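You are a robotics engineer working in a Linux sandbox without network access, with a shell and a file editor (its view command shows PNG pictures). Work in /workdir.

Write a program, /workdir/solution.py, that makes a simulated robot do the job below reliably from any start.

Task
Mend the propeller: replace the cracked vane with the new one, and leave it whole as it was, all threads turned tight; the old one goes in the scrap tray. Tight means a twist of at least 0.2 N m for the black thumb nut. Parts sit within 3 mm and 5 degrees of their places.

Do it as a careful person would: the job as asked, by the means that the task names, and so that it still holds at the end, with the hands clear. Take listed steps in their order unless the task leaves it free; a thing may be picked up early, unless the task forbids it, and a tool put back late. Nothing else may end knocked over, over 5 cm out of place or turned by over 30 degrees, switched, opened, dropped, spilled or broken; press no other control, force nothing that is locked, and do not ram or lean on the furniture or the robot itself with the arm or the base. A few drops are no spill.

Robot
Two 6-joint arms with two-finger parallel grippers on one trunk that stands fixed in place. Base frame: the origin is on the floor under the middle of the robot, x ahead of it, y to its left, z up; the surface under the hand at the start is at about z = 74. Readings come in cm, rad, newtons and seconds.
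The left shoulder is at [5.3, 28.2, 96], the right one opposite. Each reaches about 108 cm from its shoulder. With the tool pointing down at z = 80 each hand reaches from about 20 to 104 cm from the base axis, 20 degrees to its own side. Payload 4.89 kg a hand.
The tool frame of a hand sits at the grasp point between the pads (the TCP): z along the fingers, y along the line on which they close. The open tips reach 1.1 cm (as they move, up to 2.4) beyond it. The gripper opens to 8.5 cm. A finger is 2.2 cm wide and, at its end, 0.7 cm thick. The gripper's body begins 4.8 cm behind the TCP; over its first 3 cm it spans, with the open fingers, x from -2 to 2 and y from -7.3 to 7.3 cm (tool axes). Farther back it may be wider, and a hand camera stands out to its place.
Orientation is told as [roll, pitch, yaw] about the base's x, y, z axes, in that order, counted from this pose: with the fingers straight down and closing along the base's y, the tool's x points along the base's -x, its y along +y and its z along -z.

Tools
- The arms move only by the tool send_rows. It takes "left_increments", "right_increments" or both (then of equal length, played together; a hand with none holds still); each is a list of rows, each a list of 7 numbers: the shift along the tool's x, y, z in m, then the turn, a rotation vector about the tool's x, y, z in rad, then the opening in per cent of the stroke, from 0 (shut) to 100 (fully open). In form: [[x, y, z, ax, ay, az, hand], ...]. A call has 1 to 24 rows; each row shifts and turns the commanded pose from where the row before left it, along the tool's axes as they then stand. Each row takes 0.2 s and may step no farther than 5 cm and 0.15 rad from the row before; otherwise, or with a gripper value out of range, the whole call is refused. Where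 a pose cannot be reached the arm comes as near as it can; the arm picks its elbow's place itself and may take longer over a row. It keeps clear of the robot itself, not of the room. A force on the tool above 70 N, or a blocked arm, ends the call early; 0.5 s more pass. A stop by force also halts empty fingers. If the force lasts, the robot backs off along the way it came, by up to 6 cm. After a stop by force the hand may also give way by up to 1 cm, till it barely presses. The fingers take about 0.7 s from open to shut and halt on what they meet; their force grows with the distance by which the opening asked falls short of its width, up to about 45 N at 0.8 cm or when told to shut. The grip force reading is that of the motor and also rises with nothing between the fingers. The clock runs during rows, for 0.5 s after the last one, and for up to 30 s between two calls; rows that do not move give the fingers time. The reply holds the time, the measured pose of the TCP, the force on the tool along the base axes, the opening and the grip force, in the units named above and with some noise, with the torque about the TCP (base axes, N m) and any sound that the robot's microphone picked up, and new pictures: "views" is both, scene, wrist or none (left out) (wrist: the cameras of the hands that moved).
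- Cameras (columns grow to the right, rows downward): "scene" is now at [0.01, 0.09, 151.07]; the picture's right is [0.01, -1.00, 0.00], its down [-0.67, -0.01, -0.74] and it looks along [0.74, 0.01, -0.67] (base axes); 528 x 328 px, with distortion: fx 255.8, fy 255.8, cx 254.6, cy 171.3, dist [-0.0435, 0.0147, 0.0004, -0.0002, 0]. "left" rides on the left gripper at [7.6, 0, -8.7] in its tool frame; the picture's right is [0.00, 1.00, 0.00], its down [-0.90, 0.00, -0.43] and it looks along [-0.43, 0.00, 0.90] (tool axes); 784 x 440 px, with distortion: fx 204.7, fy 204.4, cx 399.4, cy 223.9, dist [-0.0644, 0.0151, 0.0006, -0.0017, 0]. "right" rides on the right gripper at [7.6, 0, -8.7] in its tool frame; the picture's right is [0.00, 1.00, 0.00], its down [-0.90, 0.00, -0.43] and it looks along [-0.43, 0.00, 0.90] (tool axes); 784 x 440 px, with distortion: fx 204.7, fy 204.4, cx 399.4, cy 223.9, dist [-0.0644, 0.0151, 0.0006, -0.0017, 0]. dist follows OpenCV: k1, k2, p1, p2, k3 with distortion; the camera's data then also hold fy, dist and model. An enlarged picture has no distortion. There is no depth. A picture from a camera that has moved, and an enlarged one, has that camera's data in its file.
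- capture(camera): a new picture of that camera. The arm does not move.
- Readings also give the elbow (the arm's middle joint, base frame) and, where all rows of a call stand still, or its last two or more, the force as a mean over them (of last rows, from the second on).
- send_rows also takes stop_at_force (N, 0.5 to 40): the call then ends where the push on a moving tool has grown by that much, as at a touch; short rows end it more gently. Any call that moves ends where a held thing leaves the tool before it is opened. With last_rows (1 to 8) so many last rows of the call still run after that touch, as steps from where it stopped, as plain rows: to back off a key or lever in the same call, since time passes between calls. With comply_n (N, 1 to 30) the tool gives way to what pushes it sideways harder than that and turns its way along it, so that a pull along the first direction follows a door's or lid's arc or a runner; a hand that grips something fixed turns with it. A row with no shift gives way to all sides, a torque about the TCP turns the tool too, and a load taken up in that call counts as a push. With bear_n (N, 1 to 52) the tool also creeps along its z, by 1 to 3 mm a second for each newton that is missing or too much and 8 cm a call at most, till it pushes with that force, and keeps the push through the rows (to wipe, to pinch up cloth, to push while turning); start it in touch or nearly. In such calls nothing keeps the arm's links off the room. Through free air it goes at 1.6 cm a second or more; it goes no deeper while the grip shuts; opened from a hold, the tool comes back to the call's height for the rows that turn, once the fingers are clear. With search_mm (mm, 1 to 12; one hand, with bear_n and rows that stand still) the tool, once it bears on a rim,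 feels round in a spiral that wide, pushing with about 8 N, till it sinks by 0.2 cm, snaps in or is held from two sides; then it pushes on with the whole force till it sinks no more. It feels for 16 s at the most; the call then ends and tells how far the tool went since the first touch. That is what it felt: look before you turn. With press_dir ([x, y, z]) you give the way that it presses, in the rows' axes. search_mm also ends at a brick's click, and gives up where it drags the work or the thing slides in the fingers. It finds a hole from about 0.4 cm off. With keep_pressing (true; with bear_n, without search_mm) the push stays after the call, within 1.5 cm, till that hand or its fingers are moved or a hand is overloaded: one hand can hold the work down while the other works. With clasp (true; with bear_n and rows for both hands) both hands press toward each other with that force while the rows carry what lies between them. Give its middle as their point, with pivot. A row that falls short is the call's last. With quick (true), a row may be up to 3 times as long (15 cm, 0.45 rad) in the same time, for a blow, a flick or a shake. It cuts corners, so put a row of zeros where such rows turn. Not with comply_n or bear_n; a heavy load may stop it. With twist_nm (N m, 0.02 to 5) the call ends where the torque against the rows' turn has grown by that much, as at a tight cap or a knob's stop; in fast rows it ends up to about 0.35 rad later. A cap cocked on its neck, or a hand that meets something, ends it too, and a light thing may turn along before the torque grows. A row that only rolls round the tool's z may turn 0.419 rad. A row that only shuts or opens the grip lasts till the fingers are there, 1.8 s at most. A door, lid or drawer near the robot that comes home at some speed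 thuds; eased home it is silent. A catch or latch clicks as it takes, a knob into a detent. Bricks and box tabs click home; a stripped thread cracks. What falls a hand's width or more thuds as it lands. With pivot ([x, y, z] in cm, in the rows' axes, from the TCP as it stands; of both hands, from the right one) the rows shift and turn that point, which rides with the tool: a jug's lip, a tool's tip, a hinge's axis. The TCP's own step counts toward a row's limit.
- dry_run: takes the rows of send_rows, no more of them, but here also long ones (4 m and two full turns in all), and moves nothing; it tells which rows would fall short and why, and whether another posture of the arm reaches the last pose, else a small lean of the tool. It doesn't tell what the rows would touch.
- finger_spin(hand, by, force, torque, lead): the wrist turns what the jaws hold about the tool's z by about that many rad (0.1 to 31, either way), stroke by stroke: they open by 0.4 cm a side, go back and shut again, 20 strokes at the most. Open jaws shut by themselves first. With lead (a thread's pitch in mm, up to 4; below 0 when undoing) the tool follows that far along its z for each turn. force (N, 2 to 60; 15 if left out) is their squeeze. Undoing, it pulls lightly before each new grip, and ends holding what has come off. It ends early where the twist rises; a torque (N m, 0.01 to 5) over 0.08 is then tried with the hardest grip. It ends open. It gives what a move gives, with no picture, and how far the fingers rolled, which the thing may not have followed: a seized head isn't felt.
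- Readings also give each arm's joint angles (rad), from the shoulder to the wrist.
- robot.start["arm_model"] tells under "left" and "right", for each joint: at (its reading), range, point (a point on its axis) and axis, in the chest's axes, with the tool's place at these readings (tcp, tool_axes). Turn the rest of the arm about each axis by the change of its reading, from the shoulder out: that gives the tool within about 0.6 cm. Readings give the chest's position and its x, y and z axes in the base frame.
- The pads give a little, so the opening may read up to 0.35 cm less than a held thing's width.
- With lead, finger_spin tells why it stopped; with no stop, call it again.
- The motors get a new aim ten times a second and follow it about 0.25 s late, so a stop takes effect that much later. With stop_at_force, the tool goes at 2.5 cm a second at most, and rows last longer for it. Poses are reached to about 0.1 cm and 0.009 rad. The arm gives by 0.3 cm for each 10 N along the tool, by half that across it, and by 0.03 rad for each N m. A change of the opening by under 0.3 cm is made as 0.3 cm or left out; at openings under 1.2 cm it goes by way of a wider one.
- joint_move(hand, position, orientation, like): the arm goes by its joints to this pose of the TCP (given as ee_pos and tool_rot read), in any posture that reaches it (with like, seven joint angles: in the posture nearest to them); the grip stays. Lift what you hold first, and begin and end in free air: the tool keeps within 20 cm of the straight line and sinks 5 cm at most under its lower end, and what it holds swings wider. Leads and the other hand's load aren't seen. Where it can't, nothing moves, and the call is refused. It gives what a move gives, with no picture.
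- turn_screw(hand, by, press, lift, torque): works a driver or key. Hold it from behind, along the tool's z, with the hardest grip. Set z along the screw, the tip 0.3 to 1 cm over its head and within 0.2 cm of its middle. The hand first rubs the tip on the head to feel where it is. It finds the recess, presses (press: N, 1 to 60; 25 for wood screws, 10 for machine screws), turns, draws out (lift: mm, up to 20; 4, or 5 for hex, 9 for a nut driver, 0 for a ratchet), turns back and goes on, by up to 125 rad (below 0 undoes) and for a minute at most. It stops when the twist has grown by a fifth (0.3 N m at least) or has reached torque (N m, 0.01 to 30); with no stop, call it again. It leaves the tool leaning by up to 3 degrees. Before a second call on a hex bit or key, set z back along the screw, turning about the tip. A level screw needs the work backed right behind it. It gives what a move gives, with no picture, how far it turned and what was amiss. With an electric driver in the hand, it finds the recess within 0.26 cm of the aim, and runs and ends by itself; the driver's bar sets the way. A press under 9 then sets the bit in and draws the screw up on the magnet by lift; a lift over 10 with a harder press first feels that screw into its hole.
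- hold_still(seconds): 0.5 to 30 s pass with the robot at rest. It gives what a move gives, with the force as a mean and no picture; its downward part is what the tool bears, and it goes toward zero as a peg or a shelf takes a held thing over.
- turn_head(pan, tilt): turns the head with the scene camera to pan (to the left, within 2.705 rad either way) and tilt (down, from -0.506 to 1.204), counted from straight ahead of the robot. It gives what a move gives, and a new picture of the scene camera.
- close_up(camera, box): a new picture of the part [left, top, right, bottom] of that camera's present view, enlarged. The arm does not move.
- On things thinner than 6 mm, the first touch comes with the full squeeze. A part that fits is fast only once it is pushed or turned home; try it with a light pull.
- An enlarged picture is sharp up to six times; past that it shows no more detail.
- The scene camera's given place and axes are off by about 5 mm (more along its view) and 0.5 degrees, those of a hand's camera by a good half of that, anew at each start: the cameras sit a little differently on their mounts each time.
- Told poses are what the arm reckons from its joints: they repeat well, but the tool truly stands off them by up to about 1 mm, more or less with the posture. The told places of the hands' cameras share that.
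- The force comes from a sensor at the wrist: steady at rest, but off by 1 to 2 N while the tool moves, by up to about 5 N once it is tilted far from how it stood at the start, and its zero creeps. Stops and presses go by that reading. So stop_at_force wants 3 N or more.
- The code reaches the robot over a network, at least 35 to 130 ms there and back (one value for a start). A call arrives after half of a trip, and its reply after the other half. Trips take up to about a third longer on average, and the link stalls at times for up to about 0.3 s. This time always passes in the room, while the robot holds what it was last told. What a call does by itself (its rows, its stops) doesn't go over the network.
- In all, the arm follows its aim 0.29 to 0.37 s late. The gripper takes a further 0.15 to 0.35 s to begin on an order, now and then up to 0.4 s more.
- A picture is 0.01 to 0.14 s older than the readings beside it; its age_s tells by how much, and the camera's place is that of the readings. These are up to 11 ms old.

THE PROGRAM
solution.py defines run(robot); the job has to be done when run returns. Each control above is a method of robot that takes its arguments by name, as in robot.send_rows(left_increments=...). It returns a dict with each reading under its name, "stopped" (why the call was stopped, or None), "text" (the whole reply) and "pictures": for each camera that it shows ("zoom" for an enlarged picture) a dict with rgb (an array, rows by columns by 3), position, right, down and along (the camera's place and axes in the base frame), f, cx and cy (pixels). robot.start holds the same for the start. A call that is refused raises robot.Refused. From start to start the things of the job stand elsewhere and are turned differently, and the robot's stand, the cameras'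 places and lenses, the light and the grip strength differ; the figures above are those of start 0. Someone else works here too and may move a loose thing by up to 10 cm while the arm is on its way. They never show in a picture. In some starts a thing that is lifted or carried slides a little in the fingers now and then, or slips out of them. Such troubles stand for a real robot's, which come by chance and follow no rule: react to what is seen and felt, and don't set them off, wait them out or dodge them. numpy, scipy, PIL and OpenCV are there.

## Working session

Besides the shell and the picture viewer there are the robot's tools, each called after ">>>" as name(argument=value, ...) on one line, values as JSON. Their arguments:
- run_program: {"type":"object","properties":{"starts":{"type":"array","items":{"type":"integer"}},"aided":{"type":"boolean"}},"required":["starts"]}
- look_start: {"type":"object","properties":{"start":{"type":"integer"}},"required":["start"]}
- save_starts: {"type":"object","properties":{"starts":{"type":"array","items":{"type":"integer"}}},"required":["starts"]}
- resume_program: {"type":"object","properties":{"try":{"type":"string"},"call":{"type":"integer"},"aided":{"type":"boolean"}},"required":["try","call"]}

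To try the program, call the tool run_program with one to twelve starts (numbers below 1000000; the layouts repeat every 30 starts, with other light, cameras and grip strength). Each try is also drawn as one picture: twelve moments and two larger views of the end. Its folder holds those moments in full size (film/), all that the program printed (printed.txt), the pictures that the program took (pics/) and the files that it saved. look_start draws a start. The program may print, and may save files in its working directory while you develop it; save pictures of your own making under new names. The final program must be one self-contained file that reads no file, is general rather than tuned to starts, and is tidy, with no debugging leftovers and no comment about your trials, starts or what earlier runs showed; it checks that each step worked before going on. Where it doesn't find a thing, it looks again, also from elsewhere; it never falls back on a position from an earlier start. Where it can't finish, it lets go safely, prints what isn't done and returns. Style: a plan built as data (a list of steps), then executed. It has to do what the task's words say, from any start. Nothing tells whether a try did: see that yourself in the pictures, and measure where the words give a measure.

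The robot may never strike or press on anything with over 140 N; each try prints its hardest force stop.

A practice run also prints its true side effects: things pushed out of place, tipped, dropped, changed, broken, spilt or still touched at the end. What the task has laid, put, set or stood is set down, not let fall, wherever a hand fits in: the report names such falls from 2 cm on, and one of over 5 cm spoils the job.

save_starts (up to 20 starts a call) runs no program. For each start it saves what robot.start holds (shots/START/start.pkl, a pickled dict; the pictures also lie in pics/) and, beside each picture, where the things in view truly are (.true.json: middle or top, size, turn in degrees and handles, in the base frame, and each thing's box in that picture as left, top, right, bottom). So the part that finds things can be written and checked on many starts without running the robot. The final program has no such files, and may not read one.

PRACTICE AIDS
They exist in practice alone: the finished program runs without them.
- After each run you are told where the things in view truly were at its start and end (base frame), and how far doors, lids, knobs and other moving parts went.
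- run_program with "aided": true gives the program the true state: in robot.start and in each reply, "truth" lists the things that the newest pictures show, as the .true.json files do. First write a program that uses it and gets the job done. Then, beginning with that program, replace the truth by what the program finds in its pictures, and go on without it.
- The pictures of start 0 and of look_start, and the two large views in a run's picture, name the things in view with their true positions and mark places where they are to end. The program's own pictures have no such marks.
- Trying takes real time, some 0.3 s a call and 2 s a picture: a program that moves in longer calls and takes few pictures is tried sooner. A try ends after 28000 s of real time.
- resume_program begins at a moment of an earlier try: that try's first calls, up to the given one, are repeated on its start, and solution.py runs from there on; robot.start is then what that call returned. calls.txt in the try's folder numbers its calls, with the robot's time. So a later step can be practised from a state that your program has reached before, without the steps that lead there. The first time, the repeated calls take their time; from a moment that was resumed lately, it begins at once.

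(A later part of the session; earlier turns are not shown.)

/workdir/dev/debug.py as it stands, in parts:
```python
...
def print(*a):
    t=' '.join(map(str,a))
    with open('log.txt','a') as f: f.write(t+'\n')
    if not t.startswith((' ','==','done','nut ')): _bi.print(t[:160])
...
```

>>> run_program(starts=[320,321,322,323,324,325,326,327,328])

```text
start 320: the program ran to its end; ended at 895 s after 453 calls; force stops 0; side effects: none; picture: runs/050_start320/film.png
truly, at the start (base frame, cm): propeller hub middle [79.9, 0.7, 76.3], turned -137.0 degrees; vane middle [73.4, -5.3, 75.5], turned -137.0 degrees; vane middle [81.8, -7.9, 75.5], turned -77.0 degrees; vane middle [88.3, -1.9, 75.5], turned -17.0 degrees; vane middle [86.3, 6.6, 75.5], turned 43.0 degrees; vane middle [77.9, 9.2, 75.5], turned 103.0 degrees; vane middle [81.3, -40.5, 75.4], turned 0.0 degrees; clamp plate middle [79.9, 0.7, 77.2], turned -137.0 degrees; black thumb nut middle [78.7, -3.0, 78.0], turned -137.0 degrees; black thumb nut middle [83.6, 1.5, 78.0], turned -137.0 degrees; black thumb nut middle [77.3, 3.4, 78.0], turned -137.0 degrees; cracked vane middle [71.5, 3.3, 75.5], turned 163.0 degrees; scrap tray top [76.6, 33.3, 74.4], turned -97.0 degrees; scrap tray middle [76.6, 33.3, 75.7], turned -97.0 degrees
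truly, at the end (base frame, cm): propeller hub middle [80.7, 0.1, 76.3], turned -142.0 degrees; vane middle [73.9, -5.5, 75.5], turned -140.0 degrees; vane middle [81.9, -8.6, 75.5], turned -81.0 degrees; vane middle [88.8, -3.3, 75.5], turned -22.0 degrees; vane middle [87.7, 5.4, 75.5], turned 37.0 degrees; vane middle [79.4, 8.8, 75.5], turned 99.0 degrees; vane middle [72.4, 3.5, 75.5], turned 158.0 degrees; clamp plate middle [80.7, 0.1, 77.2], turned -143.0 degrees; black thumb nut middle [79.3, -3.4, 78.0], turned -34.0 degrees; black thumb nut middle [84.5, 0.6, 78.0], turned -47.0 degrees; black thumb nut middle [78.4, 3.1, 78.0], turned -30.0 degrees; cracked vane middle [76.5, 33.8, 75.1], turned -8.0 degrees; scrap tray top [76.6, 33.3, 74.4], turned -97.0 degrees; scrap tray middle [76.6, 33.3, 75.7], turned -97.0 degrees
done: find the propeller, the new vane and the tray
done: find the cracked vane
done: check the helping hand's camera
done: check the working hand's camera
done: bring the nuts within reach
done: take off nut 1
done: take off nut 2
done: take off nut 3
done: release the propeller
done: take off the clamp plate
done: put the cracked vane in the scrap tray
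done: fit the new vane
done: put the clamp plate back
done: put nut 1 on its stud
done: run nut 1 down
done: put nut 2 on its stud
done: run nut 2 down
done: put nut 3 on its stud
done: run nut 3 down
done: bring the propeller back to its place
nut 1 took 0.35 N m
done: tighten nut 1
nut 2 took 0.34 N m
done: tighten nut 2
nut 3 took 0.43 N m
done: tighten nut 3
nut 1 took 0.42 N m
done: check that nut 1 is still tight
nut 2 took 0.40 N m
done: check that nut 2 is still tight
nut 3 took 0.43 N m
done: check that nut 3 is still tight
done: release the propeller
done: look the propeller over
done: take the hands clear

start 321: the program ran to its end; ended at 988 s after 473 calls; force stops 0; side effects: none; picture: runs/050_start321/film.png
truly, at the start (base frame, cm): propeller hub middle [90.5, -19.1, 76.3], turned -104.0 degrees; vane middle [88.4, -27.6, 75.5], turned -104.0 degrees; vane middle [96.9, -25.2, 75.5], turned -44.0 degrees; vane middle [99.0, -16.7, 75.5], turned 16.0 degrees; vane middle [92.7, -10.6, 75.5], turned 76.0 degrees; vane middle [84.2, -13.0, 75.5], turned 136.0 degrees; vane middle [86.3, -40.5, 75.4], turned 0.0 degrees; clamp plate middle [90.5, -19.1, 77.2], turned -104.0 degrees; black thumb nut middle [91.6, -22.7, 78.0], turned -104.0 degrees; black thumb nut middle [93.2, -16.4, 78.0], turned -104.0 degrees; black thumb nut middle [86.8, -18.2, 78.0], turned -104.0 degrees; cracked vane middle [82.1, -21.5, 75.5], turned -164.0 degrees; scrap tray top [92.7, 14.0, 74.4], turned 169.0 degrees
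truly, at the end (base frame, cm): propeller hub middle [90.1, -18.8, 76.3], turned -113.0 degrees; vane middle [86.5, -26.9, 75.5], turned -115.0 degrees; vane middle [95.3, -26.0, 75.5], turned -55.0 degrees; vane middle [98.9, -18.0, 75.5], turned 5.0 degrees; vane middle [93.7, -10.7, 75.5], turned 65.0 degrees; vane middle [84.7, -11.9, 75.5], turned 129.0 degrees; vane middle [81.4, -19.7, 75.5], turned -175.0 degrees; clamp plate middle [90.1, -18.8, 77.2], turned -113.0 degrees; black thumb nut middle [90.6, -22.6, 78.0], turned -5.0 degrees; black thumb nut middle [93.2, -16.6, 78.0], turned -10.0 degrees; black thumb nut middle [86.6, -17.3, 78.0], turned 5.0 degrees; cracked vane middle [92.7, 13.8, 75.1], turned -124.0 degrees; scrap tray top [92.7, 14.0, 74.4], turned 169.0 degrees
done: find the propeller, the new vane and the tray
done: find the cracked vane
done: check the helping hand's camera
done: check the working hand's camera
done: bring the nuts within reach
done: take off nut 1
done: take off nut 2
done: take off nut 3
done: release the propeller
done: take off the clamp plate
done: put the cracked vane in the scrap tray
done: fit the new vane
done: put the clamp plate back
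done: put nut 1 on its stud
done: run nut 1 down
done: put nut 2 on its stud
done: run nut 2 down
done: put nut 3 on its stud
done: run nut 3 down
done: bring the propeller back to its place
nut 1 took 0.38 N m
done: tighten nut 1
nut 2 took 0.45 N m
done: tighten nut 2
nut 3 took 0.37 N m
done: tighten nut 3
nut 1 took 0.42 N m
done: check that nut 1 is still tight
nut 2 took 0.38 N m
done: check that nut 2 is still tight
nut 3 took 0.42 N m
done: check that nut 3 is still tight
done: release the propeller
done: look the propeller over
done: take the hands clear

start 322: the program ran to its end; ended at 1090 s after 542 calls; force stops 0; side effects: none; picture: runs/050_start322/film.png
truly, at the start (base frame, cm): propeller hub middle [81.8, 2.3, 76.3], turned -116.0 degrees; vane middle [78.0, -5.6, 75.5], turned -116.0 degrees; vane middle [86.7, -4.9, 75.5], turned -56.0 degrees; vane middle [90.5, 3.0, 75.5], turned 4.0 degrees; vane middle [85.6, 10.3, 75.5], turned 64.0 degrees; vane middle [76.8, 9.6, 75.5], turned 124.0 degrees; vane middle [81.3, -40.5, 75.4], turned 0.0 degrees; clamp plate middle [81.8, 2.3, 77.2], turned -116.0 degrees; black thumb nut middle [82.1, -1.5, 78.0], turned -116.0 degrees; black thumb nut middle [84.9, 4.5, 78.0], turned -116.0 degrees; black thumb nut middle [78.3, 4.0, 78.0], turned -116.0 degrees; cracked vane middle [73.0, 1.7, 75.5], turned -176.0 degrees; scrap tray top [90.8, 34.6, 74.4], turned -90.0 degrees; scrap tray middle [90.8, 34.6, 75.7], turned -90.0 degrees
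truly, at the end (base frame, cm): propeller hub middle [81.7, 2.5, 76.3], turned -121.0 degrees; vane middle [77.3, -5.1, 75.5], turned -119.0 degrees; vane middle [85.9, -5.2, 75.5], turned -61.0 degrees; vane middle [90.5, 2.2, 75.5], turned -2.0 degrees; vane middle [86.3, 10.0, 75.5], turned 58.0 degrees; vane middle [77.6, 10.2, 75.5], turned 119.0 degrees; vane middle [72.9, 2.7, 75.5], turned 179.0 degrees; clamp plate middle [81.7, 2.5, 77.2], turned -121.0 degrees; black thumb nut middle [81.6, -1.3, 78.0], turned -14.0 degrees; black thumb nut middle [85.1, 4.3, 78.0], turned -17.0 degrees; black thumb nut middle [78.5, 4.5, 78.0], turned -20.0 degrees; cracked vane middle [90.6, 34.5, 75.1], turned -152.0 degrees; scrap tray top [90.8, 34.6, 74.4], turned -90.0 degrees
done: find the propeller, the new vane and the tray
done: find the cracked vane
done: check the helping hand's camera
done: check the working hand's camera
done: bring the nuts within reach
done: take off nut 1
done: take off nut 2
done: take off nut 3
done: release the propeller
done: take off the clamp plate
done: put the cracked vane in the scrap tray
done: fit the new vane
put the clamp plate back: the fingers shut to 0.0 cm instead of 3.0
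done: put the clamp plate back
done: put nut 1 on its stud
done: run nut 1 down
put nut 2 on its stud: the thumb nut slipped out of the fingers
done: put nut 2 on its stud
done: run nut 2 down
done: put nut 3 on its stud
done: run nut 3 down
done: bring the propeller back to its place
nut 1 took 0.37 N m
done: tighten nut 1
nut 2 took 0.43 N m
done: tighten nut 2
nut 3 took 0.34 N m
done: tighten nut 3
nut 1 took 0.41 N m
done: check that nut 1 is still tight
nut 2 took 0.39 N m
done: check that nut 2 is still tight
nut 3 took 0.43 N m
done: check that nut 3 is still tight
done: release the propeller
done: look the propeller over
done: take the hands clear

start 323: the program ran to its end; ended at 899 s after 459 calls; force stops 0; side effects: none; picture: runs/050_start323/film.png
truly, at the start (base frame, cm): propeller hub middle [83.0, -5.3, 76.3], turned -92.0 degrees; vane middle [82.7, -14.1, 75.5], turned -92.0 degrees; vane middle [90.5, -10.0, 75.5], turned -32.0 degrees; vane middle [90.8, -1.2, 75.5], turned 28.0 degrees; vane middle [83.3, 3.5, 75.5], turned 88.0 degrees; vane middle [75.6, -0.6, 75.5], turned 148.0 degrees; vane middle [81.3, -30.5, 75.4], turned 0.0 degrees; clamp plate middle [83.0, -5.3, 77.2], turned -92.0 degrees; black thumb nut middle [84.8, -8.7, 78.0], turned -92.0 degrees; black thumb nut middle [85.0, -2.1, 78.0], turned -92.0 degrees; black thumb nut middle [79.2, -5.2, 78.0], turned -92.0 degrees; cracked vane middle [75.2, -9.4, 75.5], turned -152.0 degrees; scrap tray top [88.0, 44.3, 74.4], turned -101.0 degrees; scrap tray middle [88.0, 44.3, 75.7], turned -101.0 degrees
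truly, at the end (base frame, cm): propeller hub middle [82.0, -5.1, 76.3], turned -97.0 degrees; vane middle [80.9, -13.8, 75.5], turned -97.0 degrees; vane middle [89.0, -10.4, 75.5], turned -37.0 degrees; vane middle [90.1, -1.8, 75.5], turned 22.0 degrees; vane middle [83.2, 3.6, 75.5], turned 82.0 degrees; vane middle [74.9, 0.0, 75.5], turned 145.0 degrees; vane middle [73.9, -8.5, 75.5], turned -157.0 degrees; clamp plate middle [82.0, -5.1, 77.2], turned -97.0 degrees; black thumb nut middle [83.5, -8.6, 78.0], turned 1.0 degrees; black thumb nut middle [84.3, -2.1, 78.0], turned 6.0 degrees; black thumb nut middle [78.3, -4.6, 78.0], turned 10.0 degrees; cracked vane middle [87.8, 44.7, 75.1], turned -9.0 degrees; scrap tray top [88.0, 44.3, 74.4], turned -101.0 degrees; scrap tray middle [88.0, 44.3, 75.7], turned -101.0 degrees
done: find the propeller, the new vane and the tray
done: find the cracked vane
done: check the helping hand's camera
done: check the working hand's camera
done: bring the nuts within reach
done: take off nut 1
done: take off nut 2
done: take off nut 3
done: release the propeller
done: take off the clamp plate
done: put the cracked vane in the scrap tray
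done: fit the new vane
done: put the clamp plate back
done: put nut 1 on its stud
done: run nut 1 down
done: put nut 2 on its stud
done: run nut 2 down
done: put nut 3 on its stud
done: run nut 3 down
done: bring the propeller back to its place
nut 1 took 0.37 N m
done: tighten nut 1
nut 2 took 0.40 N m
done: tighten nut 2
nut 3 took 0.41 N m
done: tighten nut 3
nut 1 took 0.46 N m
done: check that nut 1 is still tight
nut 2 took 0.43 N m
done: check that nut 2 is still tight
nut 3 took 0.41 N m
done: check that nut 3 is still tight
done: release the propeller
done: look the propeller over
done: take the hands clear

start 324: the program ran to its end; ended at 1084 s after 549 calls; force stops 0; side effects: none; picture: runs/050_start324/film.png
truly, at the start (base frame, cm): propeller hub middle [80.9, -13.7, 76.3], turned -135.0 degrees; vane middle [74.7, -19.9, 75.5], turned -135.0 degrees; vane middle [83.2, -22.2, 75.5], turned -75.0 degrees; vane middle [89.4, -16.0, 75.5], turned -15.0 degrees; vane middle [87.1, -7.5, 75.5], turned 45.0 degrees; vane middle [78.6, -5.2, 75.5], turned 105.0 degrees; vane middle [81.3, -35.5, 75.4], turned 0.0 degrees; clamp plate middle [80.9, -13.7, 77.2], turned -135.0 degrees; black thumb nut middle [79.9, -17.4, 78.0], turned -135.0 degrees; black thumb nut middle [84.5, -12.7, 78.0], turned -135.0 degrees; black thumb nut middle [78.2, -11.0, 78.0], turned -135.0 degrees; cracked vane middle [72.4, -11.4, 75.5], turned 165.0 degrees; scrap tray top [75.6, 16.0, 74.4], turned 61.0 degrees; scrap tray middle [75.6, 16.0, 75.7], turned 61.0 degrees
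truly, at the end (base frame, cm): propeller hub middle [80.6, -13.8, 76.3], turned -141.0 degrees; vane middle [73.8, -19.4, 75.5], turned -141.0 degrees; vane middle [82.0, -22.5, 75.5], turned -81.0 degrees; vane middle [88.8, -17.0, 75.5], turned -21.0 degrees; vane middle [87.5, -8.3, 75.5], turned 39.0 degrees; vane middle [79.2, -5.1, 75.5], turned 99.0 degrees; vane middle [72.3, -10.9, 75.5], turned 162.0 degrees; clamp plate middle [80.6, -13.7, 77.2], turned -141.0 degrees; black thumb nut middle [79.3, -17.4, 78.0], turned -36.0 degrees; black thumb nut middle [84.4, -13.2, 78.0], turned -37.0 degrees; black thumb nut middle [78.2, -10.9, 78.0], turned -32.0 degrees; cracked vane middle [75.6, 15.8, 75.1], turned 151.0 degrees; scrap tray top [75.6, 16.0, 74.4], turned 61.0 degrees
done: find the propeller, the new vane and the tray
done: find the cracked vane
done: check the helping hand's camera
done: check the working hand's camera
done: bring the nuts within reach
done: take off nut 1
done: take off nut 2
done: take off nut 3
done: release the propeller
done: take off the clamp plate
done: put the cracked vane in the scrap tray
done: fit the new vane
put the clamp plate back: the clamp plate slipped out of the fingers
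done: put the clamp plate back
put nut 1 on its stud: the fingers shut to 0.0 cm instead of 2.4
done: put nut 1 on its stud
done: run nut 1 down
done: put nut 2 on its stud
done: run nut 2 down
done: put nut 3 on its stud
done: run nut 3 down
done: bring the propeller back to its place
nut 1 took 0.40 N m
done: tighten nut 1
nut 2 took 0.37 N m
done: tighten nut 2
nut 3 took 0.41 N m
done: tighten nut 3
nut 1 took 0.36 N m
done: check that nut 1 is still tight
nut 2 took 0.46 N m
done: check that nut 2 is still tight
nut 3 took 0.46 N m
done: check that nut 3 is still tight
done: release the propeller
done: look the propeller over
done: take the hands clear

start 325: the program ran to its end; ended at 1203 s after 605 calls; force stops 0; side effects: none; picture: runs/050_start325/film.png
truly, at the start (base frame, cm): propeller hub middle [79.4, 5.5, 76.3], turned -49.0 degrees; vane middle [85.2, -1.1, 75.5], turned -49.0 degrees; vane middle [88.0, 7.2, 75.5], turned 11.0 degrees; vane middle [82.2, 13.8, 75.5], turned 71.0 degrees; vane middle [73.6, 12.1, 75.5], turned 131.0 degrees; vane middle [70.7, 3.7, 75.5], turned -169.0 degrees; vane middle [81.3, -40.5, 75.4], turned 0.0 degrees; clamp plate middle [79.4, 5.5, 77.2], turned -49.0 degrees; black thumb nut middle [83.0, 4.3, 78.0], turned -49.0 degrees; black thumb nut middle [78.6, 9.2, 78.0], turned -49.0 degrees; black thumb nut middle [76.5, 3.0, 78.0], turned -49.0 degrees; cracked vane middle [76.6, -2.9, 75.5], turned -109.0 degrees; scrap tray top [86.7, 35.8, 74.4], turned -62.0 degrees; scrap tray middle [86.7, 35.8, 75.7], turned -62.0 degrees
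truly, at the end (base frame, cm): propeller hub middle [80.2, 5.6, 76.3], turned -55.0 degrees; vane middle [85.2, -1.6, 75.5], turned -55.0 degrees; vane middle [89.0, 6.3, 75.5], turned 5.0 degrees; vane middle [84.0, 13.6, 75.5], turned 65.0 degrees; vane middle [75.3, 12.9, 75.5], turned 125.0 degrees; vane middle [71.5, 4.7, 75.5], turned -173.0 degrees; vane middle [76.4, -2.3, 75.5], turned -115.0 degrees; clamp plate middle [80.2, 5.6, 77.2], turned -55.0 degrees; black thumb nut middle [83.7, 4.0, 78.0], turned 48.0 degrees; black thumb nut middle [79.9, 9.4, 78.0], turned 55.0 degrees; black thumb nut middle [77.1, 3.4, 78.0], turned 36.0 degrees; cracked vane middle [86.8, 36.0, 75.1], turned 29.0 degrees; scrap tray top [86.7, 35.8, 74.4], turned -62.0 degrees; scrap tray middle [86.7, 35.8, 75.7], turned -62.0 degrees
done: find the propeller, the new vane and the tray
done: find the cracked vane
done: check the helping hand's camera
done: check the working hand's camera
done: bring the nuts within reach
done: take off nut 1
done: take off nut 2
take off nut 3: the thumb nut slipped out of the fingers
done: take off nut 3
done: release the propeller
done: take off the clamp plate
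put the cracked vane in the scrap tray: the cracked vane slipped out of the fingers
done: put the cracked vane in the scrap tray
fit the new vane: the new vane slipped out of the fingers
done: fit the new vane
done: put the clamp plate back
done: put nut 1 on its stud
done: run nut 1 down
done: put nut 2 on its stud
done: run nut 2 down
done: put nut 3 on its stud
done: run nut 3 down
done: bring the propeller back to its place
nut 1 took 0.40 N m
done: tighten nut 1
nut 2 took 0.40 N m
done: tighten nut 2
nut 3 took 0.40 N m
done: tighten nut 3
nut 1 took 0.42 N m
done: check that nut 1 is still tight
nut 2 took 0.45 N m
done: check that nut 2 is still tight
nut 3 took 0.45 N m
done: check that nut 3 is still tight
done: release the propeller
done: look the propeller over
done: take the hands clear

start 326: the program ran to its end; ended at 957 s after 490 calls; force stops 0; side effects: none; picture: runs/050_start326/film.png
truly, at the start (base frame, cm): propeller hub middle [82.4, -5.4, 76.3], turned -104.0 degrees; vane middle [80.3, -13.9, 75.5], turned -104.0 degrees; vane middle [88.7, -11.5, 75.5], turned -44.0 degrees; vane middle [90.8, -3.0, 75.5], turned 16.0 degrees; vane middle [84.5, 3.1, 75.5], turned 76.0 degrees; vane middle [76.0, 0.7, 75.5], turned 136.0 degrees; vane middle [81.3, -40.5, 75.4], turned 0.0 degrees; clamp plate middle [82.3, -5.4, 77.2], turned -104.0 degrees; black thumb nut middle [83.4, -9.0, 78.0], turned -104.0 degrees; black thumb nut middle [85.0, -2.7, 78.0], turned -104.0 degrees; black thumb nut middle [78.7, -4.5, 78.0], turned -104.0 degrees; cracked vane middle [73.9, -7.8, 75.5], turned -164.0 degrees; scrap tray top [80.6, 24.7, 74.4], turned -121.0 degrees; scrap tray middle [80.6, 24.7, 75.7], turned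 -121.0 degrees
truly, at the end (base frame, cm): propeller hub middle [81.1, -4.8, 76.3], turned -116.0 degrees; vane middle [77.1, -12.7, 75.5], turned -118.0 degrees; vane middle [85.9, -12.2, 75.5], turned -58.0 degrees; vane middle [89.9, -4.2, 75.5], turned 5.0 degrees; vane middle [85.1, 3.1, 75.5], turned 64.0 degrees; vane middle [76.1, 2.4, 75.5], turned 126.0 degrees; vane middle [72.3, -5.2, 75.5], turned -178.0 degrees; clamp plate middle [81.1, -4.8, 77.2], turned -116.0 degrees; black thumb nut middle [81.4, -8.6, 78.0], turned -5.0 degrees; black thumb nut middle [84.3, -2.7, 78.0], turned -4.0 degrees; black thumb nut middle [77.7, -3.1, 78.0], turned 5.0 degrees; cracked vane middle [80.3, 24.9, 75.1], turned -29.0 degrees; scrap tray top [80.6, 24.7, 74.4], turned -121.0 degrees; scrap tray middle [80.6, 24.7, 75.7], turned -121.0 degrees
done: find the propeller, the new vane and the tray
done: find the cracked vane
done: check the helping hand's camera
done: check the working hand's camera
done: bring the nuts within reach
done: take off nut 1
done: take off nut 2
done: take off nut 3
done: release the propeller
done: take off the clamp plate
done: put the cracked vane in the scrap tray
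done: fit the new vane
done: put the clamp plate back
done: put nut 1 on its stud
done: run nut 1 down
put nut 2 on its stud: the fingers shut to 0.0 cm instead of 2.4
done: put nut 2 on its stud
done: run nut 2 down
done: put nut 3 on its stud
done: run nut 3 down
done: bring the propeller back to its place
nut 1 took 0.35 N m
done: tighten nut 1
nut 2 took 0.37 N m
done: tighten nut 2
nut 3 took 0.39 N m
done: tighten nut 3
nut 1 took 0.42 N m
done: check that nut 1 is still tight
nut 2 took 0.38 N m
done: check that nut 2 is still tight
nut 3 took 0.44 N m
done: check that nut 3 is still tight
done: release the propeller
done: look the propeller over
done: take the hands clear

start 327: the program ran to its end; ended at 1001 s after 516 calls; force stops 0; side effects: none; picture: runs/050_start327/film.png
truly, at the start (base frame, cm): propeller hub middle [85.5, 5.0, 76.3], turned -60.0 degrees; vane middle [89.8, -2.6, 75.5], turned -60.0 degrees; vane middle [94.3, 4.9, 75.5], turned -1.0 degrees; vane middle [89.9, 12.6, 75.5], turned 60.0 degrees; vane middle [81.2, 12.7, 75.5], turned 120.0 degrees; vane middle [76.7, 5.1, 75.5], turned 180.0 degrees; vane middle [81.3, -40.5, 75.4], turned 0.0 degrees; clamp plate middle [85.5, 5.0, 77.2], turned -60.0 degrees; black thumb nut middle [88.8, 3.1, 78.0], turned -60.0 degrees; black thumb nut middle [85.5, 8.8, 78.0], turned -60.0 degrees; black thumb nut middle [82.2, 3.1, 78.0], turned -60.0 degrees; cracked vane middle [81.0, -2.6, 75.5], turned -120.0 degrees; scrap tray top [75.5, 35.9, 74.4], turned -60.0 degrees; scrap tray middle [75.5, 35.9, 75.7], turned -60.0 degrees
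truly, at the end (base frame, cm): propeller hub middle [85.0, 5.6, 76.3], turned -69.0 degrees; vane middle [88.0, -2.6, 75.5], turned -70.0 degrees; vane middle [93.6, 4.1, 75.5], turned -10.0 degrees; vane middle [90.7, 12.4, 75.5], turned 49.0 degrees; vane middle [81.9, 13.9, 75.5], turned 111.0 degrees; vane middle [76.3, 7.1, 75.5], turned 170.0 degrees; vane middle [79.6, -1.3, 75.5], turned -127.0 degrees; clamp plate middle [85.0, 5.7, 77.2], turned -69.0 degrees; black thumb nut middle [87.9, 3.2, 78.0], turned 36.0 degrees; black thumb nut middle [85.6, 9.4, 78.0], turned 33.0 degrees; black thumb nut middle [81.4, 4.3, 78.0], turned 39.0 degrees; cracked vane middle [75.6, 36.1, 75.1], turned -148.0 degrees; scrap tray top [75.5, 35.9, 74.4], turned -60.0 degrees; scrap tray middle [75.5, 35.9, 75.7], turned -60.0 degrees
done: find the propeller, the new vane and the tray
done: find the cracked vane
done: check the helping hand's camera
done: check the working hand's camera
done: bring the nuts within reach
done: take off nut 1
done: take off nut 2
done: take off nut 3
done: release the propeller
done: take off the clamp plate
done: put the cracked vane in the scrap tray
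done: fit the new vane
put the clamp plate back: the fingers shut to 0.0 cm instead of 3.0
done: put the clamp plate back
done: put nut 1 on its stud
done: run nut 1 down
done: put nut 2 on its stud
done: run nut 2 down
done: put nut 3 on its stud
done: run nut 3 down
done: bring the propeller back to its place
nut 1 took 0.44 N m
done: tighten nut 1
nut 2 took 0.38 N m
done: tighten nut 2
nut 3 took 0.36 N m
done: tighten nut 3
nut 1 took 0.40 N m
done: check that nut 1 is still tight
nut 2 took 0.44 N m
done: check that nut 2 is still tight
nut 3 took 0.47 N m
done: check that nut 3 is still tight
done: release the propeller
done: look the propeller over
done: take the hands clear

start 328: the program ran to its end; ended at 916 s after 458 calls; force stops 0; side effects: none; picture: runs/050_start328/film.png
truly, at the start (base frame, cm): propeller hub middle [87.1, -22.0, 76.3], turned -74.0 degrees; vane middle [89.6, -30.5, 75.5], turned -74.0 degrees; vane middle [95.6, -24.1, 75.5], turned -14.0 degrees; vane middle [93.2, -15.7, 75.5], turned 46.0 degrees; vane middle [84.7, -13.6, 75.5], turned 106.0 degrees; vane middle [78.6, -19.9, 75.5], turned 166.0 degrees; vane middle [86.3, -50.5, 75.4], turned 0.0 degrees; clamp plate middle [87.1, -22.0, 77.2], turned -74.0 degrees; black thumb nut middle [88.0, -18.3, 78.0], turned -74.0 degrees; black thumb nut middle [83.5, -23.1, 78.0], turned -74.0 degrees; cracked vane middle [81.0, -28.4, 75.5], turned -134.0 degrees; scrap tray top [96.5, 21.3, 74.4], turned -53.0 degrees
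truly, at the end (base frame, cm): propeller hub middle [86.8, -21.9, 76.3], turned -84.0 degrees; vane middle [87.6, -30.7, 75.5], turned -85.0 degrees; vane middle [94.8, -25.6, 75.5], turned -25.0 degrees; vane middle [94.0, -16.8, 75.5], turned 35.0 degrees; vane middle [85.6, -13.2, 75.5], turned 98.0 degrees; vane middle [78.8, -18.2, 75.5], turned 155.0 degrees; vane middle [79.6, -27.0, 75.5], turned -145.0 degrees; clamp plate middle [86.8, -21.9, 77.2], turned -83.0 degrees; black thumb nut middle [89.0, -24.9, 78.0], turned 27.0 degrees; black thumb nut middle [88.3, -18.4, 78.0], turned 25.0 degrees; black thumb nut middle [83.0, -22.3, 78.0], turned 29.0 degrees; cracked vane middle [96.8, 21.1, 75.1], turned -143.0 degrees; scrap tray top [96.5, 21.3, 74.4], turned -53.0 degrees
done: find the propeller, the new vane and the tray
done: find the cracked vane
done: check the helping hand's camera
done: check the working hand's camera
done: bring the nuts within reach
done: take off nut 1
done: take off nut 2
done: take off nut 3
done: release the propeller
done: take off the clamp plate
done: put the cracked vane in the scrap tray
done: fit the new vane
done: put the clamp plate back
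done: put nut 1 on its stud
done: run nut 1 down
done: put nut 2 on its stud
done: run nut 2 down
done: put nut 3 on its stud
done: run nut 3 down
done: bring the propeller back to its place
nut 1 took 0.40 N m
done: tighten nut 1
nut 2 took 0.36 N m
done: tighten nut 2
nut 3 took 0.35 N m
done: tighten nut 3
nut 1 took 0.43 N m
done: check that nut 1 is still tight
nut 2 took 0.37 N m
done: check that nut 2 is still tight
nut 3 took 0.41 N m
done: check that nut 3 is still tight
done: release the propeller
done: look the propeller over
done: take the hands clear
```

```bash
cd /workdir && ls runs/050_start325 && cat > /tmp/chk.py <<'E'
import numpy as np
D={
320:((80.7,.1),-142,[(73.9,-5.5,-140),(81.9,-8.6,-81),(88.8,-3.3,-22),(87.7,5.4,37),(79.4,8.8,99),(72.4,3.5,158)]),
321:((90.1,-18.8),-113,[(86.5,-26.9,-115),(95.3,-26,-55),(98.9,-18,5),(93.7,-10.7,65),(84.7,-11.9,129),(81.4,-19.7,-175)]),
322:((81.7,2.5),-121,[(77.3,-5.1,-119),(85.9,-5.2,-61),(90.5,2.2,-2),(86.3,10,58),(77.6,10.2,119),(72.9,2.7,179)]),
323:((82,-5.1),-97,[(80.9,-13.8,-97),(89,-10.4,-37),(90.1,-1.8,22),(83.2,3.6,82),(74.9,0,145),(73.9,-8.5,-157)]),
324:((80.6,-13.8),-141,[(73.8,-19.4,-141),(82,-22.5,-81),(88.8,-17,-21),(87.5,-8.3,39),(79.2,-5.1,99),(72.3,-10.9,162)]),
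325:((80.2,5.6),-55,[(85.2,-1.6,-55),(89,6.3,5),(84,13.6,65),(75.3,12.9,125),(71.5,4.7,-173),(76.4,-2.3,-115)]),
326:((81.1,-4.8),-116,[(77.1,-12.7,-118),(85.9,-12.2,-58),(89.9,-4.2,5),(85.1,3.1,64),(76.1,2.4,126),(72.3,-5.2,-178)]),
327:((85,5.6),-69,[(88,-2.6,-70),(93.6,4.1,-10),(90.7,12.4,49),(81.9,13.9,111),(76.3,7.1,170),(79.6,-1.3,-127)]),
328:((86.8,-21.9),-84,[(87.6,-30.7,-85),(94.8,-25.6,-25),(94,-16.8,35),(85.6,-13.2,98),(78.8,-18.2,155),(79.6,-27,-145)]),
}
for s,(h,a,V) in D.items():
    out=[]
    for k,(x,y,t) in enumerate(V):
        b=np.radians(a+60*k); e=np.array(h)+8.8*np.array([np.cos(b),np.sin(b)])
        out.append("%.2f/%+d"%(np.hypot(x-e[0],y-e[1]),(t-a-60*k+180)%360-180))
    print(s,*out)
E
python3 /tmp/chk.py
```

```text
calls.txt
film
film.png
pics
printed.txt
solution.py
320 0.23/+2 0.03/+1 0.12/+0 0.13/-1 0.08/+1 0.17/+0
321 0.16/-2 0.20/-2 0.28/-2 0.16/-2 0.16/+2 0.18/-2
322 0.14/+2 0.07/+0 0.15/-1 0.08/-1 0.17/+0 0.05/+0
323 0.04/+0 0.03/+0 0.14/-1 0.13/-1 0.21/+2 0.04/+0
324 0.07/+0 0.02/+0 0.05/+0 0.07/+0 0.02/+0 0.27/+3
325 0.05/+0 0.07/+0 0.08/+0 0.17/+0 0.15/+2 0.11/+0
326 0.14/-2 0.16/-2 0.03/+1 0.14/+0 0.12/+2 0.21/-2
327 0.15/-1 0.15/-1 0.17/-2 0.10/+0 0.12/-1 0.15/+2
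328 0.13/-1 0.13/-1 0.11/-1 0.28/+2 0.13/-1 0.11/-1
```

View /workdir/runs/050_start325/film.png

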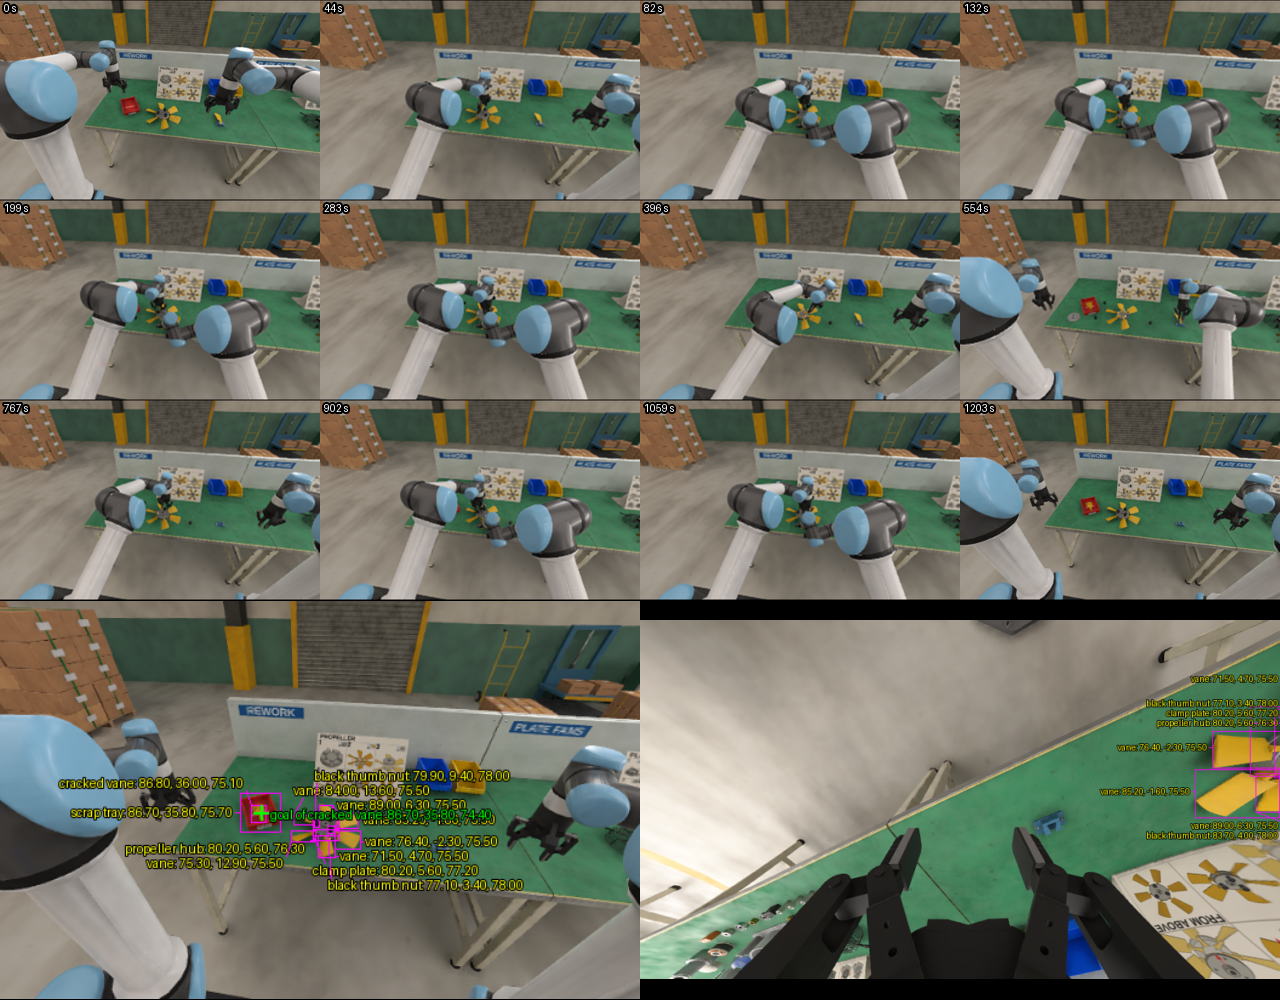

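```bash
cd /workdir && wc -l src/*.py && sed -n 1,110p src/a_base.py && grep -n "def " src/e_job.py src/d_things.py
```

```text
   268 src/a_base.py
   338 src/b_vision.py
   284 src/c_arm.py
   339 src/d_things.py
  1074 src/e_job.py
  2303 total
"""Mend the propeller: swap its cracked vane for the new one and screw it together again.

Lengths are in cm and angles in rad.  A pose is a 4 x 4 matrix in the base frame.
"""
import functools
import itertools
import math
from collections import namedtuple

import cv2
import numpy as np
from scipy.ndimage import distance_transform_edt, gaussian_filter1d
from scipy.optimize import least_squares
from scipy.spatial import ConvexHull, QhullError, cKDTree
from scipy.spatial.transform import Rotation

# ------------------------------------------------------------------ dimensions

BENCH = 74.0
HUB_RADIUS, HUB_TOP = 5.18, 2.2
STUD_CIRCLE, STUD_TOP, STUD_WIDTH = 3.8, 4.6, 0.66
ROOT_CIRCLE, ROOT_FLOOR, ROOT_HEIGHT, NECK_WIDTH = 2.6, 0.7, 1.6, 1.0
PROPELLER_RADIUS = 15.2
PLATE_SEAT, PLATE_THICK, BOSS_TOP, BOSS_WIDTH = 2.3, 0.55, 1.86, 2.98
NUT_SEAT, NUT_HEIGHT, NUT_WIDTH, NUT_FOOT = 2.89, 2.24, 2.44, 1.62
THREAD_PITCH, THREAD_LENGTH = 0.1, 0.63
TRAY_LENGTH, TRAY_WIDTH, TRAY_RIM, TRAY_FLOOR, TRAY_LIP = 19.0, 13.0, 3.5, 0.4, 0.5
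FULL_GAP = 8.53
LEAN_LIMITS, SIDE_LIMIT = (-0.55, 0.87), 0.6
SIXTH = math.pi / 3
UP = np.array([0.0, 0.0, 1.0])


class Trouble(Exception):
    """A step could not be done."""


class Lost(Trouble):
    """The held thing has left the fingers, or was never caught."""


# -------------------------------------------------------------------- geometry

def turned(vector):
    return Rotation.from_rotvec(vector).as_matrix()


def pose(x=0.0, y=0.0, z=0.0, yaw=0.0, pitch=0.0, roll=0.0):
    result = np.eye(4)
    result[:3, :3] = Rotation.from_euler("xyz", [roll, pitch, yaw]).as_matrix()
    result[:3, 3] = x, y, z
    return result


def twist(six):
    """The pose made of a shift and a rotation vector."""
    result = np.eye(4)
    result[:3, :3] = turned(six[3:])
    result[:3, 3] = six[:3]
    return result


def untwist(frame):
    return np.r_[frame[:3, 3], Rotation.from_matrix(frame[:3, :3]).as_rotvec()]


def inverse(frame):
    return np.linalg.inv(frame)


def apply(frame, points):
    return np.asarray(points, float) @ frame[:3, :3].T + frame[:3, 3]


def place(frame):
    return frame[:3, 3].copy()


def heading(frame):
    return math.atan2(frame[1, 0], frame[0, 0])


def tilt(frame):
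    return math.acos(np.clip(frame[2, 2], -1, 1))


def raised(frame, height):
    return pose(z=height) @ frame


def at_height(frame, z):
    return raised(frame, z - frame[2, 3])


def wrap(angle):
    return (angle + math.pi) % (2 * math.pi) - math.pi


def bearing(start, end):
    return math.atan2(end[1] - start[1], end[0] - start[0])


def apart(a, b):
    """Distance in the plan view."""
    return math.hypot(a[0] - b[0], a[1] - b[1])


FINGERS_DOWN = np.diag([-1.0, 1.0, -1.0, 1.0])


src/e_job.py:17:def bench_map(views):
src/e_job.py:22:    def __init__(self, robot):
src/e_job.py:34:    def spot(self, thing, views, near, distance, ground="green or blue"):
src/e_job.py:50:    def overview(self, arm, point, side=0.0):
src/e_job.py:57:    def search(self, arm, thing):
src/e_job.py:69:    def sight(self, arm, thing):
src/e_job.py:76:    def approach(self, arm, thing, hover, gap=None):
src/e_job.py:91:    def review_home(self, expected):
src/e_job.py:97:    def survey(self):
src/e_job.py:121:    def retire(self, arm):
src/e_job.py:129:    def make_way(self, arm):
src/e_job.py:133:    def crack_shares(self, arm):
src/e_job.py:146:    def study_propeller(self):
src/e_job.py:167:    def calibrate(self, role):
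src/e_job.py:171:        def vantage(turn, higher=0.0):
src/e_job.py:189:    def room_on_bench(self, arm):
src/e_job.py:198:    def free_spots(self, arm, room):
src/e_job.py:212:    def headroom(self, points):
src/e_job.py:221:    def carry(self, arm, goal):
src/e_job.py:237:    def set_down(self, arm, frame):
src/e_job.py:247:    def taker(self, thing):
src/e_job.py:254:    def within_reach(self, thing, frame):
src/e_job.py:260:    def park(self, arm):
src/e_job.py:281:    def loose_things(self):
src/e_job.py:287:    def surroundings(self, thing):
src/e_job.py:293:    def obstacles(self, thing):
src/e_job.py:297:    def views_round(self, arm, point, radius):
src/e_job.py:308:    def check_propeller(self, arm):
src/e_job.py:315:    def make_out(self, arm, thing, radius, distance):
src/e_job.py:326:    def locate(self, arm, thing):
src/e_job.py:339:    def in_tray(self, vane):
src/e_job.py:343:    def lies_ready(self, thing):
src/e_job.py:349:    def best_grip(self, arm, thing, obstacles):
src/e_job.py:365:    def slip_out(self, arm):
src/e_job.py:379:    def unhook_plate(self, arm):
src/e_job.py:391:    def try_weight(self, arm, empty, height):
src/e_job.py:400:    def uncover(self, thing):
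src/e_job.py:422:    def rescue(self, arm, thing):
src/e_job.py:454:    def gather(self):
src/e_job.py:479:    def radial_turn(self, k):
src/e_job.py:484:    def drag(self, shift, turn=0.0):
src/e_job.py:506:    def draw_nearer(self):
src/e_job.py:519:    def bring_home(self):
src/e_job.py:529:    def steady(self):
src/e_job.py:557:    def near_helper(self, points):
src/e_job.py:565:    def unsteady(self):
src/e_job.py:574:    def keep_steady(self):
src/e_job.py:585:    def nut_hold(self, k, turn):
src/e_job.py:590:    def over_stud(self, k, turn):
src/e_job.py:594:    def measure_nut(self, k):
src/e_job.py:603:    def take_hold_of_nut(self, k, turn):
src/e_job.py:618:    def stroke(self, direction, rise, **options):
src/e_job.py:625:    def wind_back(self, k, direction):
src/e_job.py:630:    def take_off_nut(self, k):
src/e_job.py:657:    def pick_nut(self, nut, turn):
src/e_job.py:671:    def gauge_nut(self):
src/e_job.py:681:    def work_in(self, arm, target, slack, search):
src/e_job.py:689:    def put_on_nut(self, k):
src/e_job.py:696:        def over(z):
src/e_job.py:715:    def run_down_nut(self, k):
src/e_job.py:735:    def tighten_nut(self, k):
src/e_job.py:759:    def boss_hold(self, plate, above=0.0):
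src/e_job.py:765:    def take_boss(self, plate):
src/e_job.py:774:    def gauge_plate(self):
src/e_job.py:784:    def turn_for_vane(self):
src/e_job.py:794:    def slide_hub(self, goal):
src/e_job.py:800:    def take_off_plate(self):
src/e_job.py:821:    def put_on_plate(self):
src/e_job.py:832:        def over(z):
src/e_job.py:855:    def pick_vane(self, arm, vane):
src/e_job.py:878:    def gauge_vane(self, arm):
src/e_job.py:890:    def rest_in_tray(self, arm, wrist):
src/e_job.py:901:    def scrap_old_vane(self):
src/e_job.py:922:    def lay_in_tray(self, arm):
src/e_job.py:925:        def rest():
src/e_job.py:942:    def fit_new_vane(self):
src/e_job.py:951:        def over(z):
src/e_job.py:978:    def inspect(self):
src/e_job.py:984:    def clear_hands(self):
src/e_job.py:991:    def let_go(self):
src/e_job.py:1008:    def recover(self):
src/e_job.py:1048:def attempt(job, step):
src/e_job.py:1060:def carry_out(job, step):
src/e_job.py:1066:def run(robot):
src/d_things.py:23:    def __init__(self, frame=None):
src/d_things.py:27:    def centre(self):
src/d_things.py:30:    def points(self):
src/d_things.py:33:    def bodies(self):
src/d_things.py:37:    def refine(self, view):
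src/d_things.py:42:    def spotted(self, frame):
src/d_things.py:53:    def dropped(self, frame):
src/d_things.py:57:    def lies_flat(self):
src/d_things.py:62:    def find(self, views, known, bench, distance):
src/d_things.py:79:    def claims(self):
src/d_things.py:83:    def rests(self, guess):
src/d_things.py:87:    def fit_lying(self, views, start, spread):
src/d_things.py:94:    def fits_near(self, views, guesses):
src/d_things.py:110:    def __init__(self):
src/d_things.py:116:    def seat(self):
src/d_things.py:119:    def stud(self, k, z=0.0):
src/d_things.py:122:    def stud_place(self, k):
src/d_things.py:125:    def parts(self):
src/d_things.py:139:    def bodies(self):
src/d_things.py:143:    def peaks(self):
src/d_things.py:149:    def patches(self):
src/d_things.py:153:    def spotted(self, frame):
src/d_things.py:162:    def parts(self):
src/d_things.py:165:    def points(self):
src/d_things.py:168:    def bodies(self):
src/d_things.py:171:    def rests(self, guess):
src/d_things.py:175:    def grips(self):
src/d_things.py:179:    def patches(self):
src/d_things.py:182:    def as_it_lay(self, frame):
src/d_things.py:186:    def spotted(self, frame):
src/d_things.py:189:    def find(self, views, known, bench, distance):
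src/d_things.py:193:    def refine(self, view):
src/d_things.py:212:    def parts(self):
src/d_things.py:215:    def rests(self, guess):
src/d_things.py:226:    def grips(self):
src/d_things.py:247:    def patches(self):
src/d_things.py:256:    def __init__(self, name):
src/d_things.py:260:    def parts(self):
src/d_things.py:263:    def patches(self):
src/d_things.py:266:    def rests(self, guess):
src/d_things.py:269:    def claims(self):
src/d_things.py:272:    def grips(self):
src/d_things.py:287:    def refine(self, view):
src/d_things.py:293:    def spotted(self, frame):
src/d_things.py:298:    def dropped(self, frame):
src/d_things.py:307:    def parts(self):
src/d_things.py:310:    def patches(self):
src/d_things.py:313:    def bodies(self):
src/d_things.py:319:    def refine(self, view):
src/d_things.py:328:        def misses(values):
src/d_things.py:336:    def distance(self, points):
```

```bash
cd /workdir && ls dev; ls runs/050_start324/pics | tail -12; ls shots | head -50; cat mk.sh; ls *.md notes* 2>/dev/null
```

```text
C0.npy
ba.py
col.py
debug.py
e1.py
e10.py
e11.py
e12.py
e2.py
e3.py
e4.py
e5.py
e6.py
e7.py
e8.py
e9.py
ed.py
geo.py
h1.py
h2.py
h3.py
h4.py
inject.py
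lay.py
lib0.py
loc.py
m254.png
mkresume.py
mont.py
offs.py
pic.py
reach.py
s1.py
t1.py
t10.py
t11.py
t12.py
t13.py
t14.py
t15.py
t16.py
t17.py
t18.py
t19.py
t2.py
t20.py
t3.py
t4.py
t5.py
t6.py
t7.py
t8.py
t9.py
vis.py
x_g.py
x_h.py
x_par.py
x_plate.py
x_resume.py
x_short.py
x_tray.py
597_zoom.json
597_zoom.png
598_zoom.json
598_zoom.png
599_zoom.json
599_zoom.png
600_zoom.json
600_zoom.png
601_zoom.json
601_zoom.png
602_zoom.json
602_zoom.png
0
1
10
11
12
13
14
15
16
17
18
19
2
20
21
22
23
24
25
26
27
28
29
3
4
5
6
7
8
9
#!/bin/bash
cd /workdir; cat src/a_base.py src/b_vision.py src/c_arm.py src/d_things.py src/e_job.py > main.py
if [ "$1" = final ]; then cp main.py solution.py; else cat main.py dev/debug.py "$@" > solution.py; fi
python -c "import ast;ast.parse(open('solution.py').read())"; python -m pyflakes main.py 2>/dev/null
```

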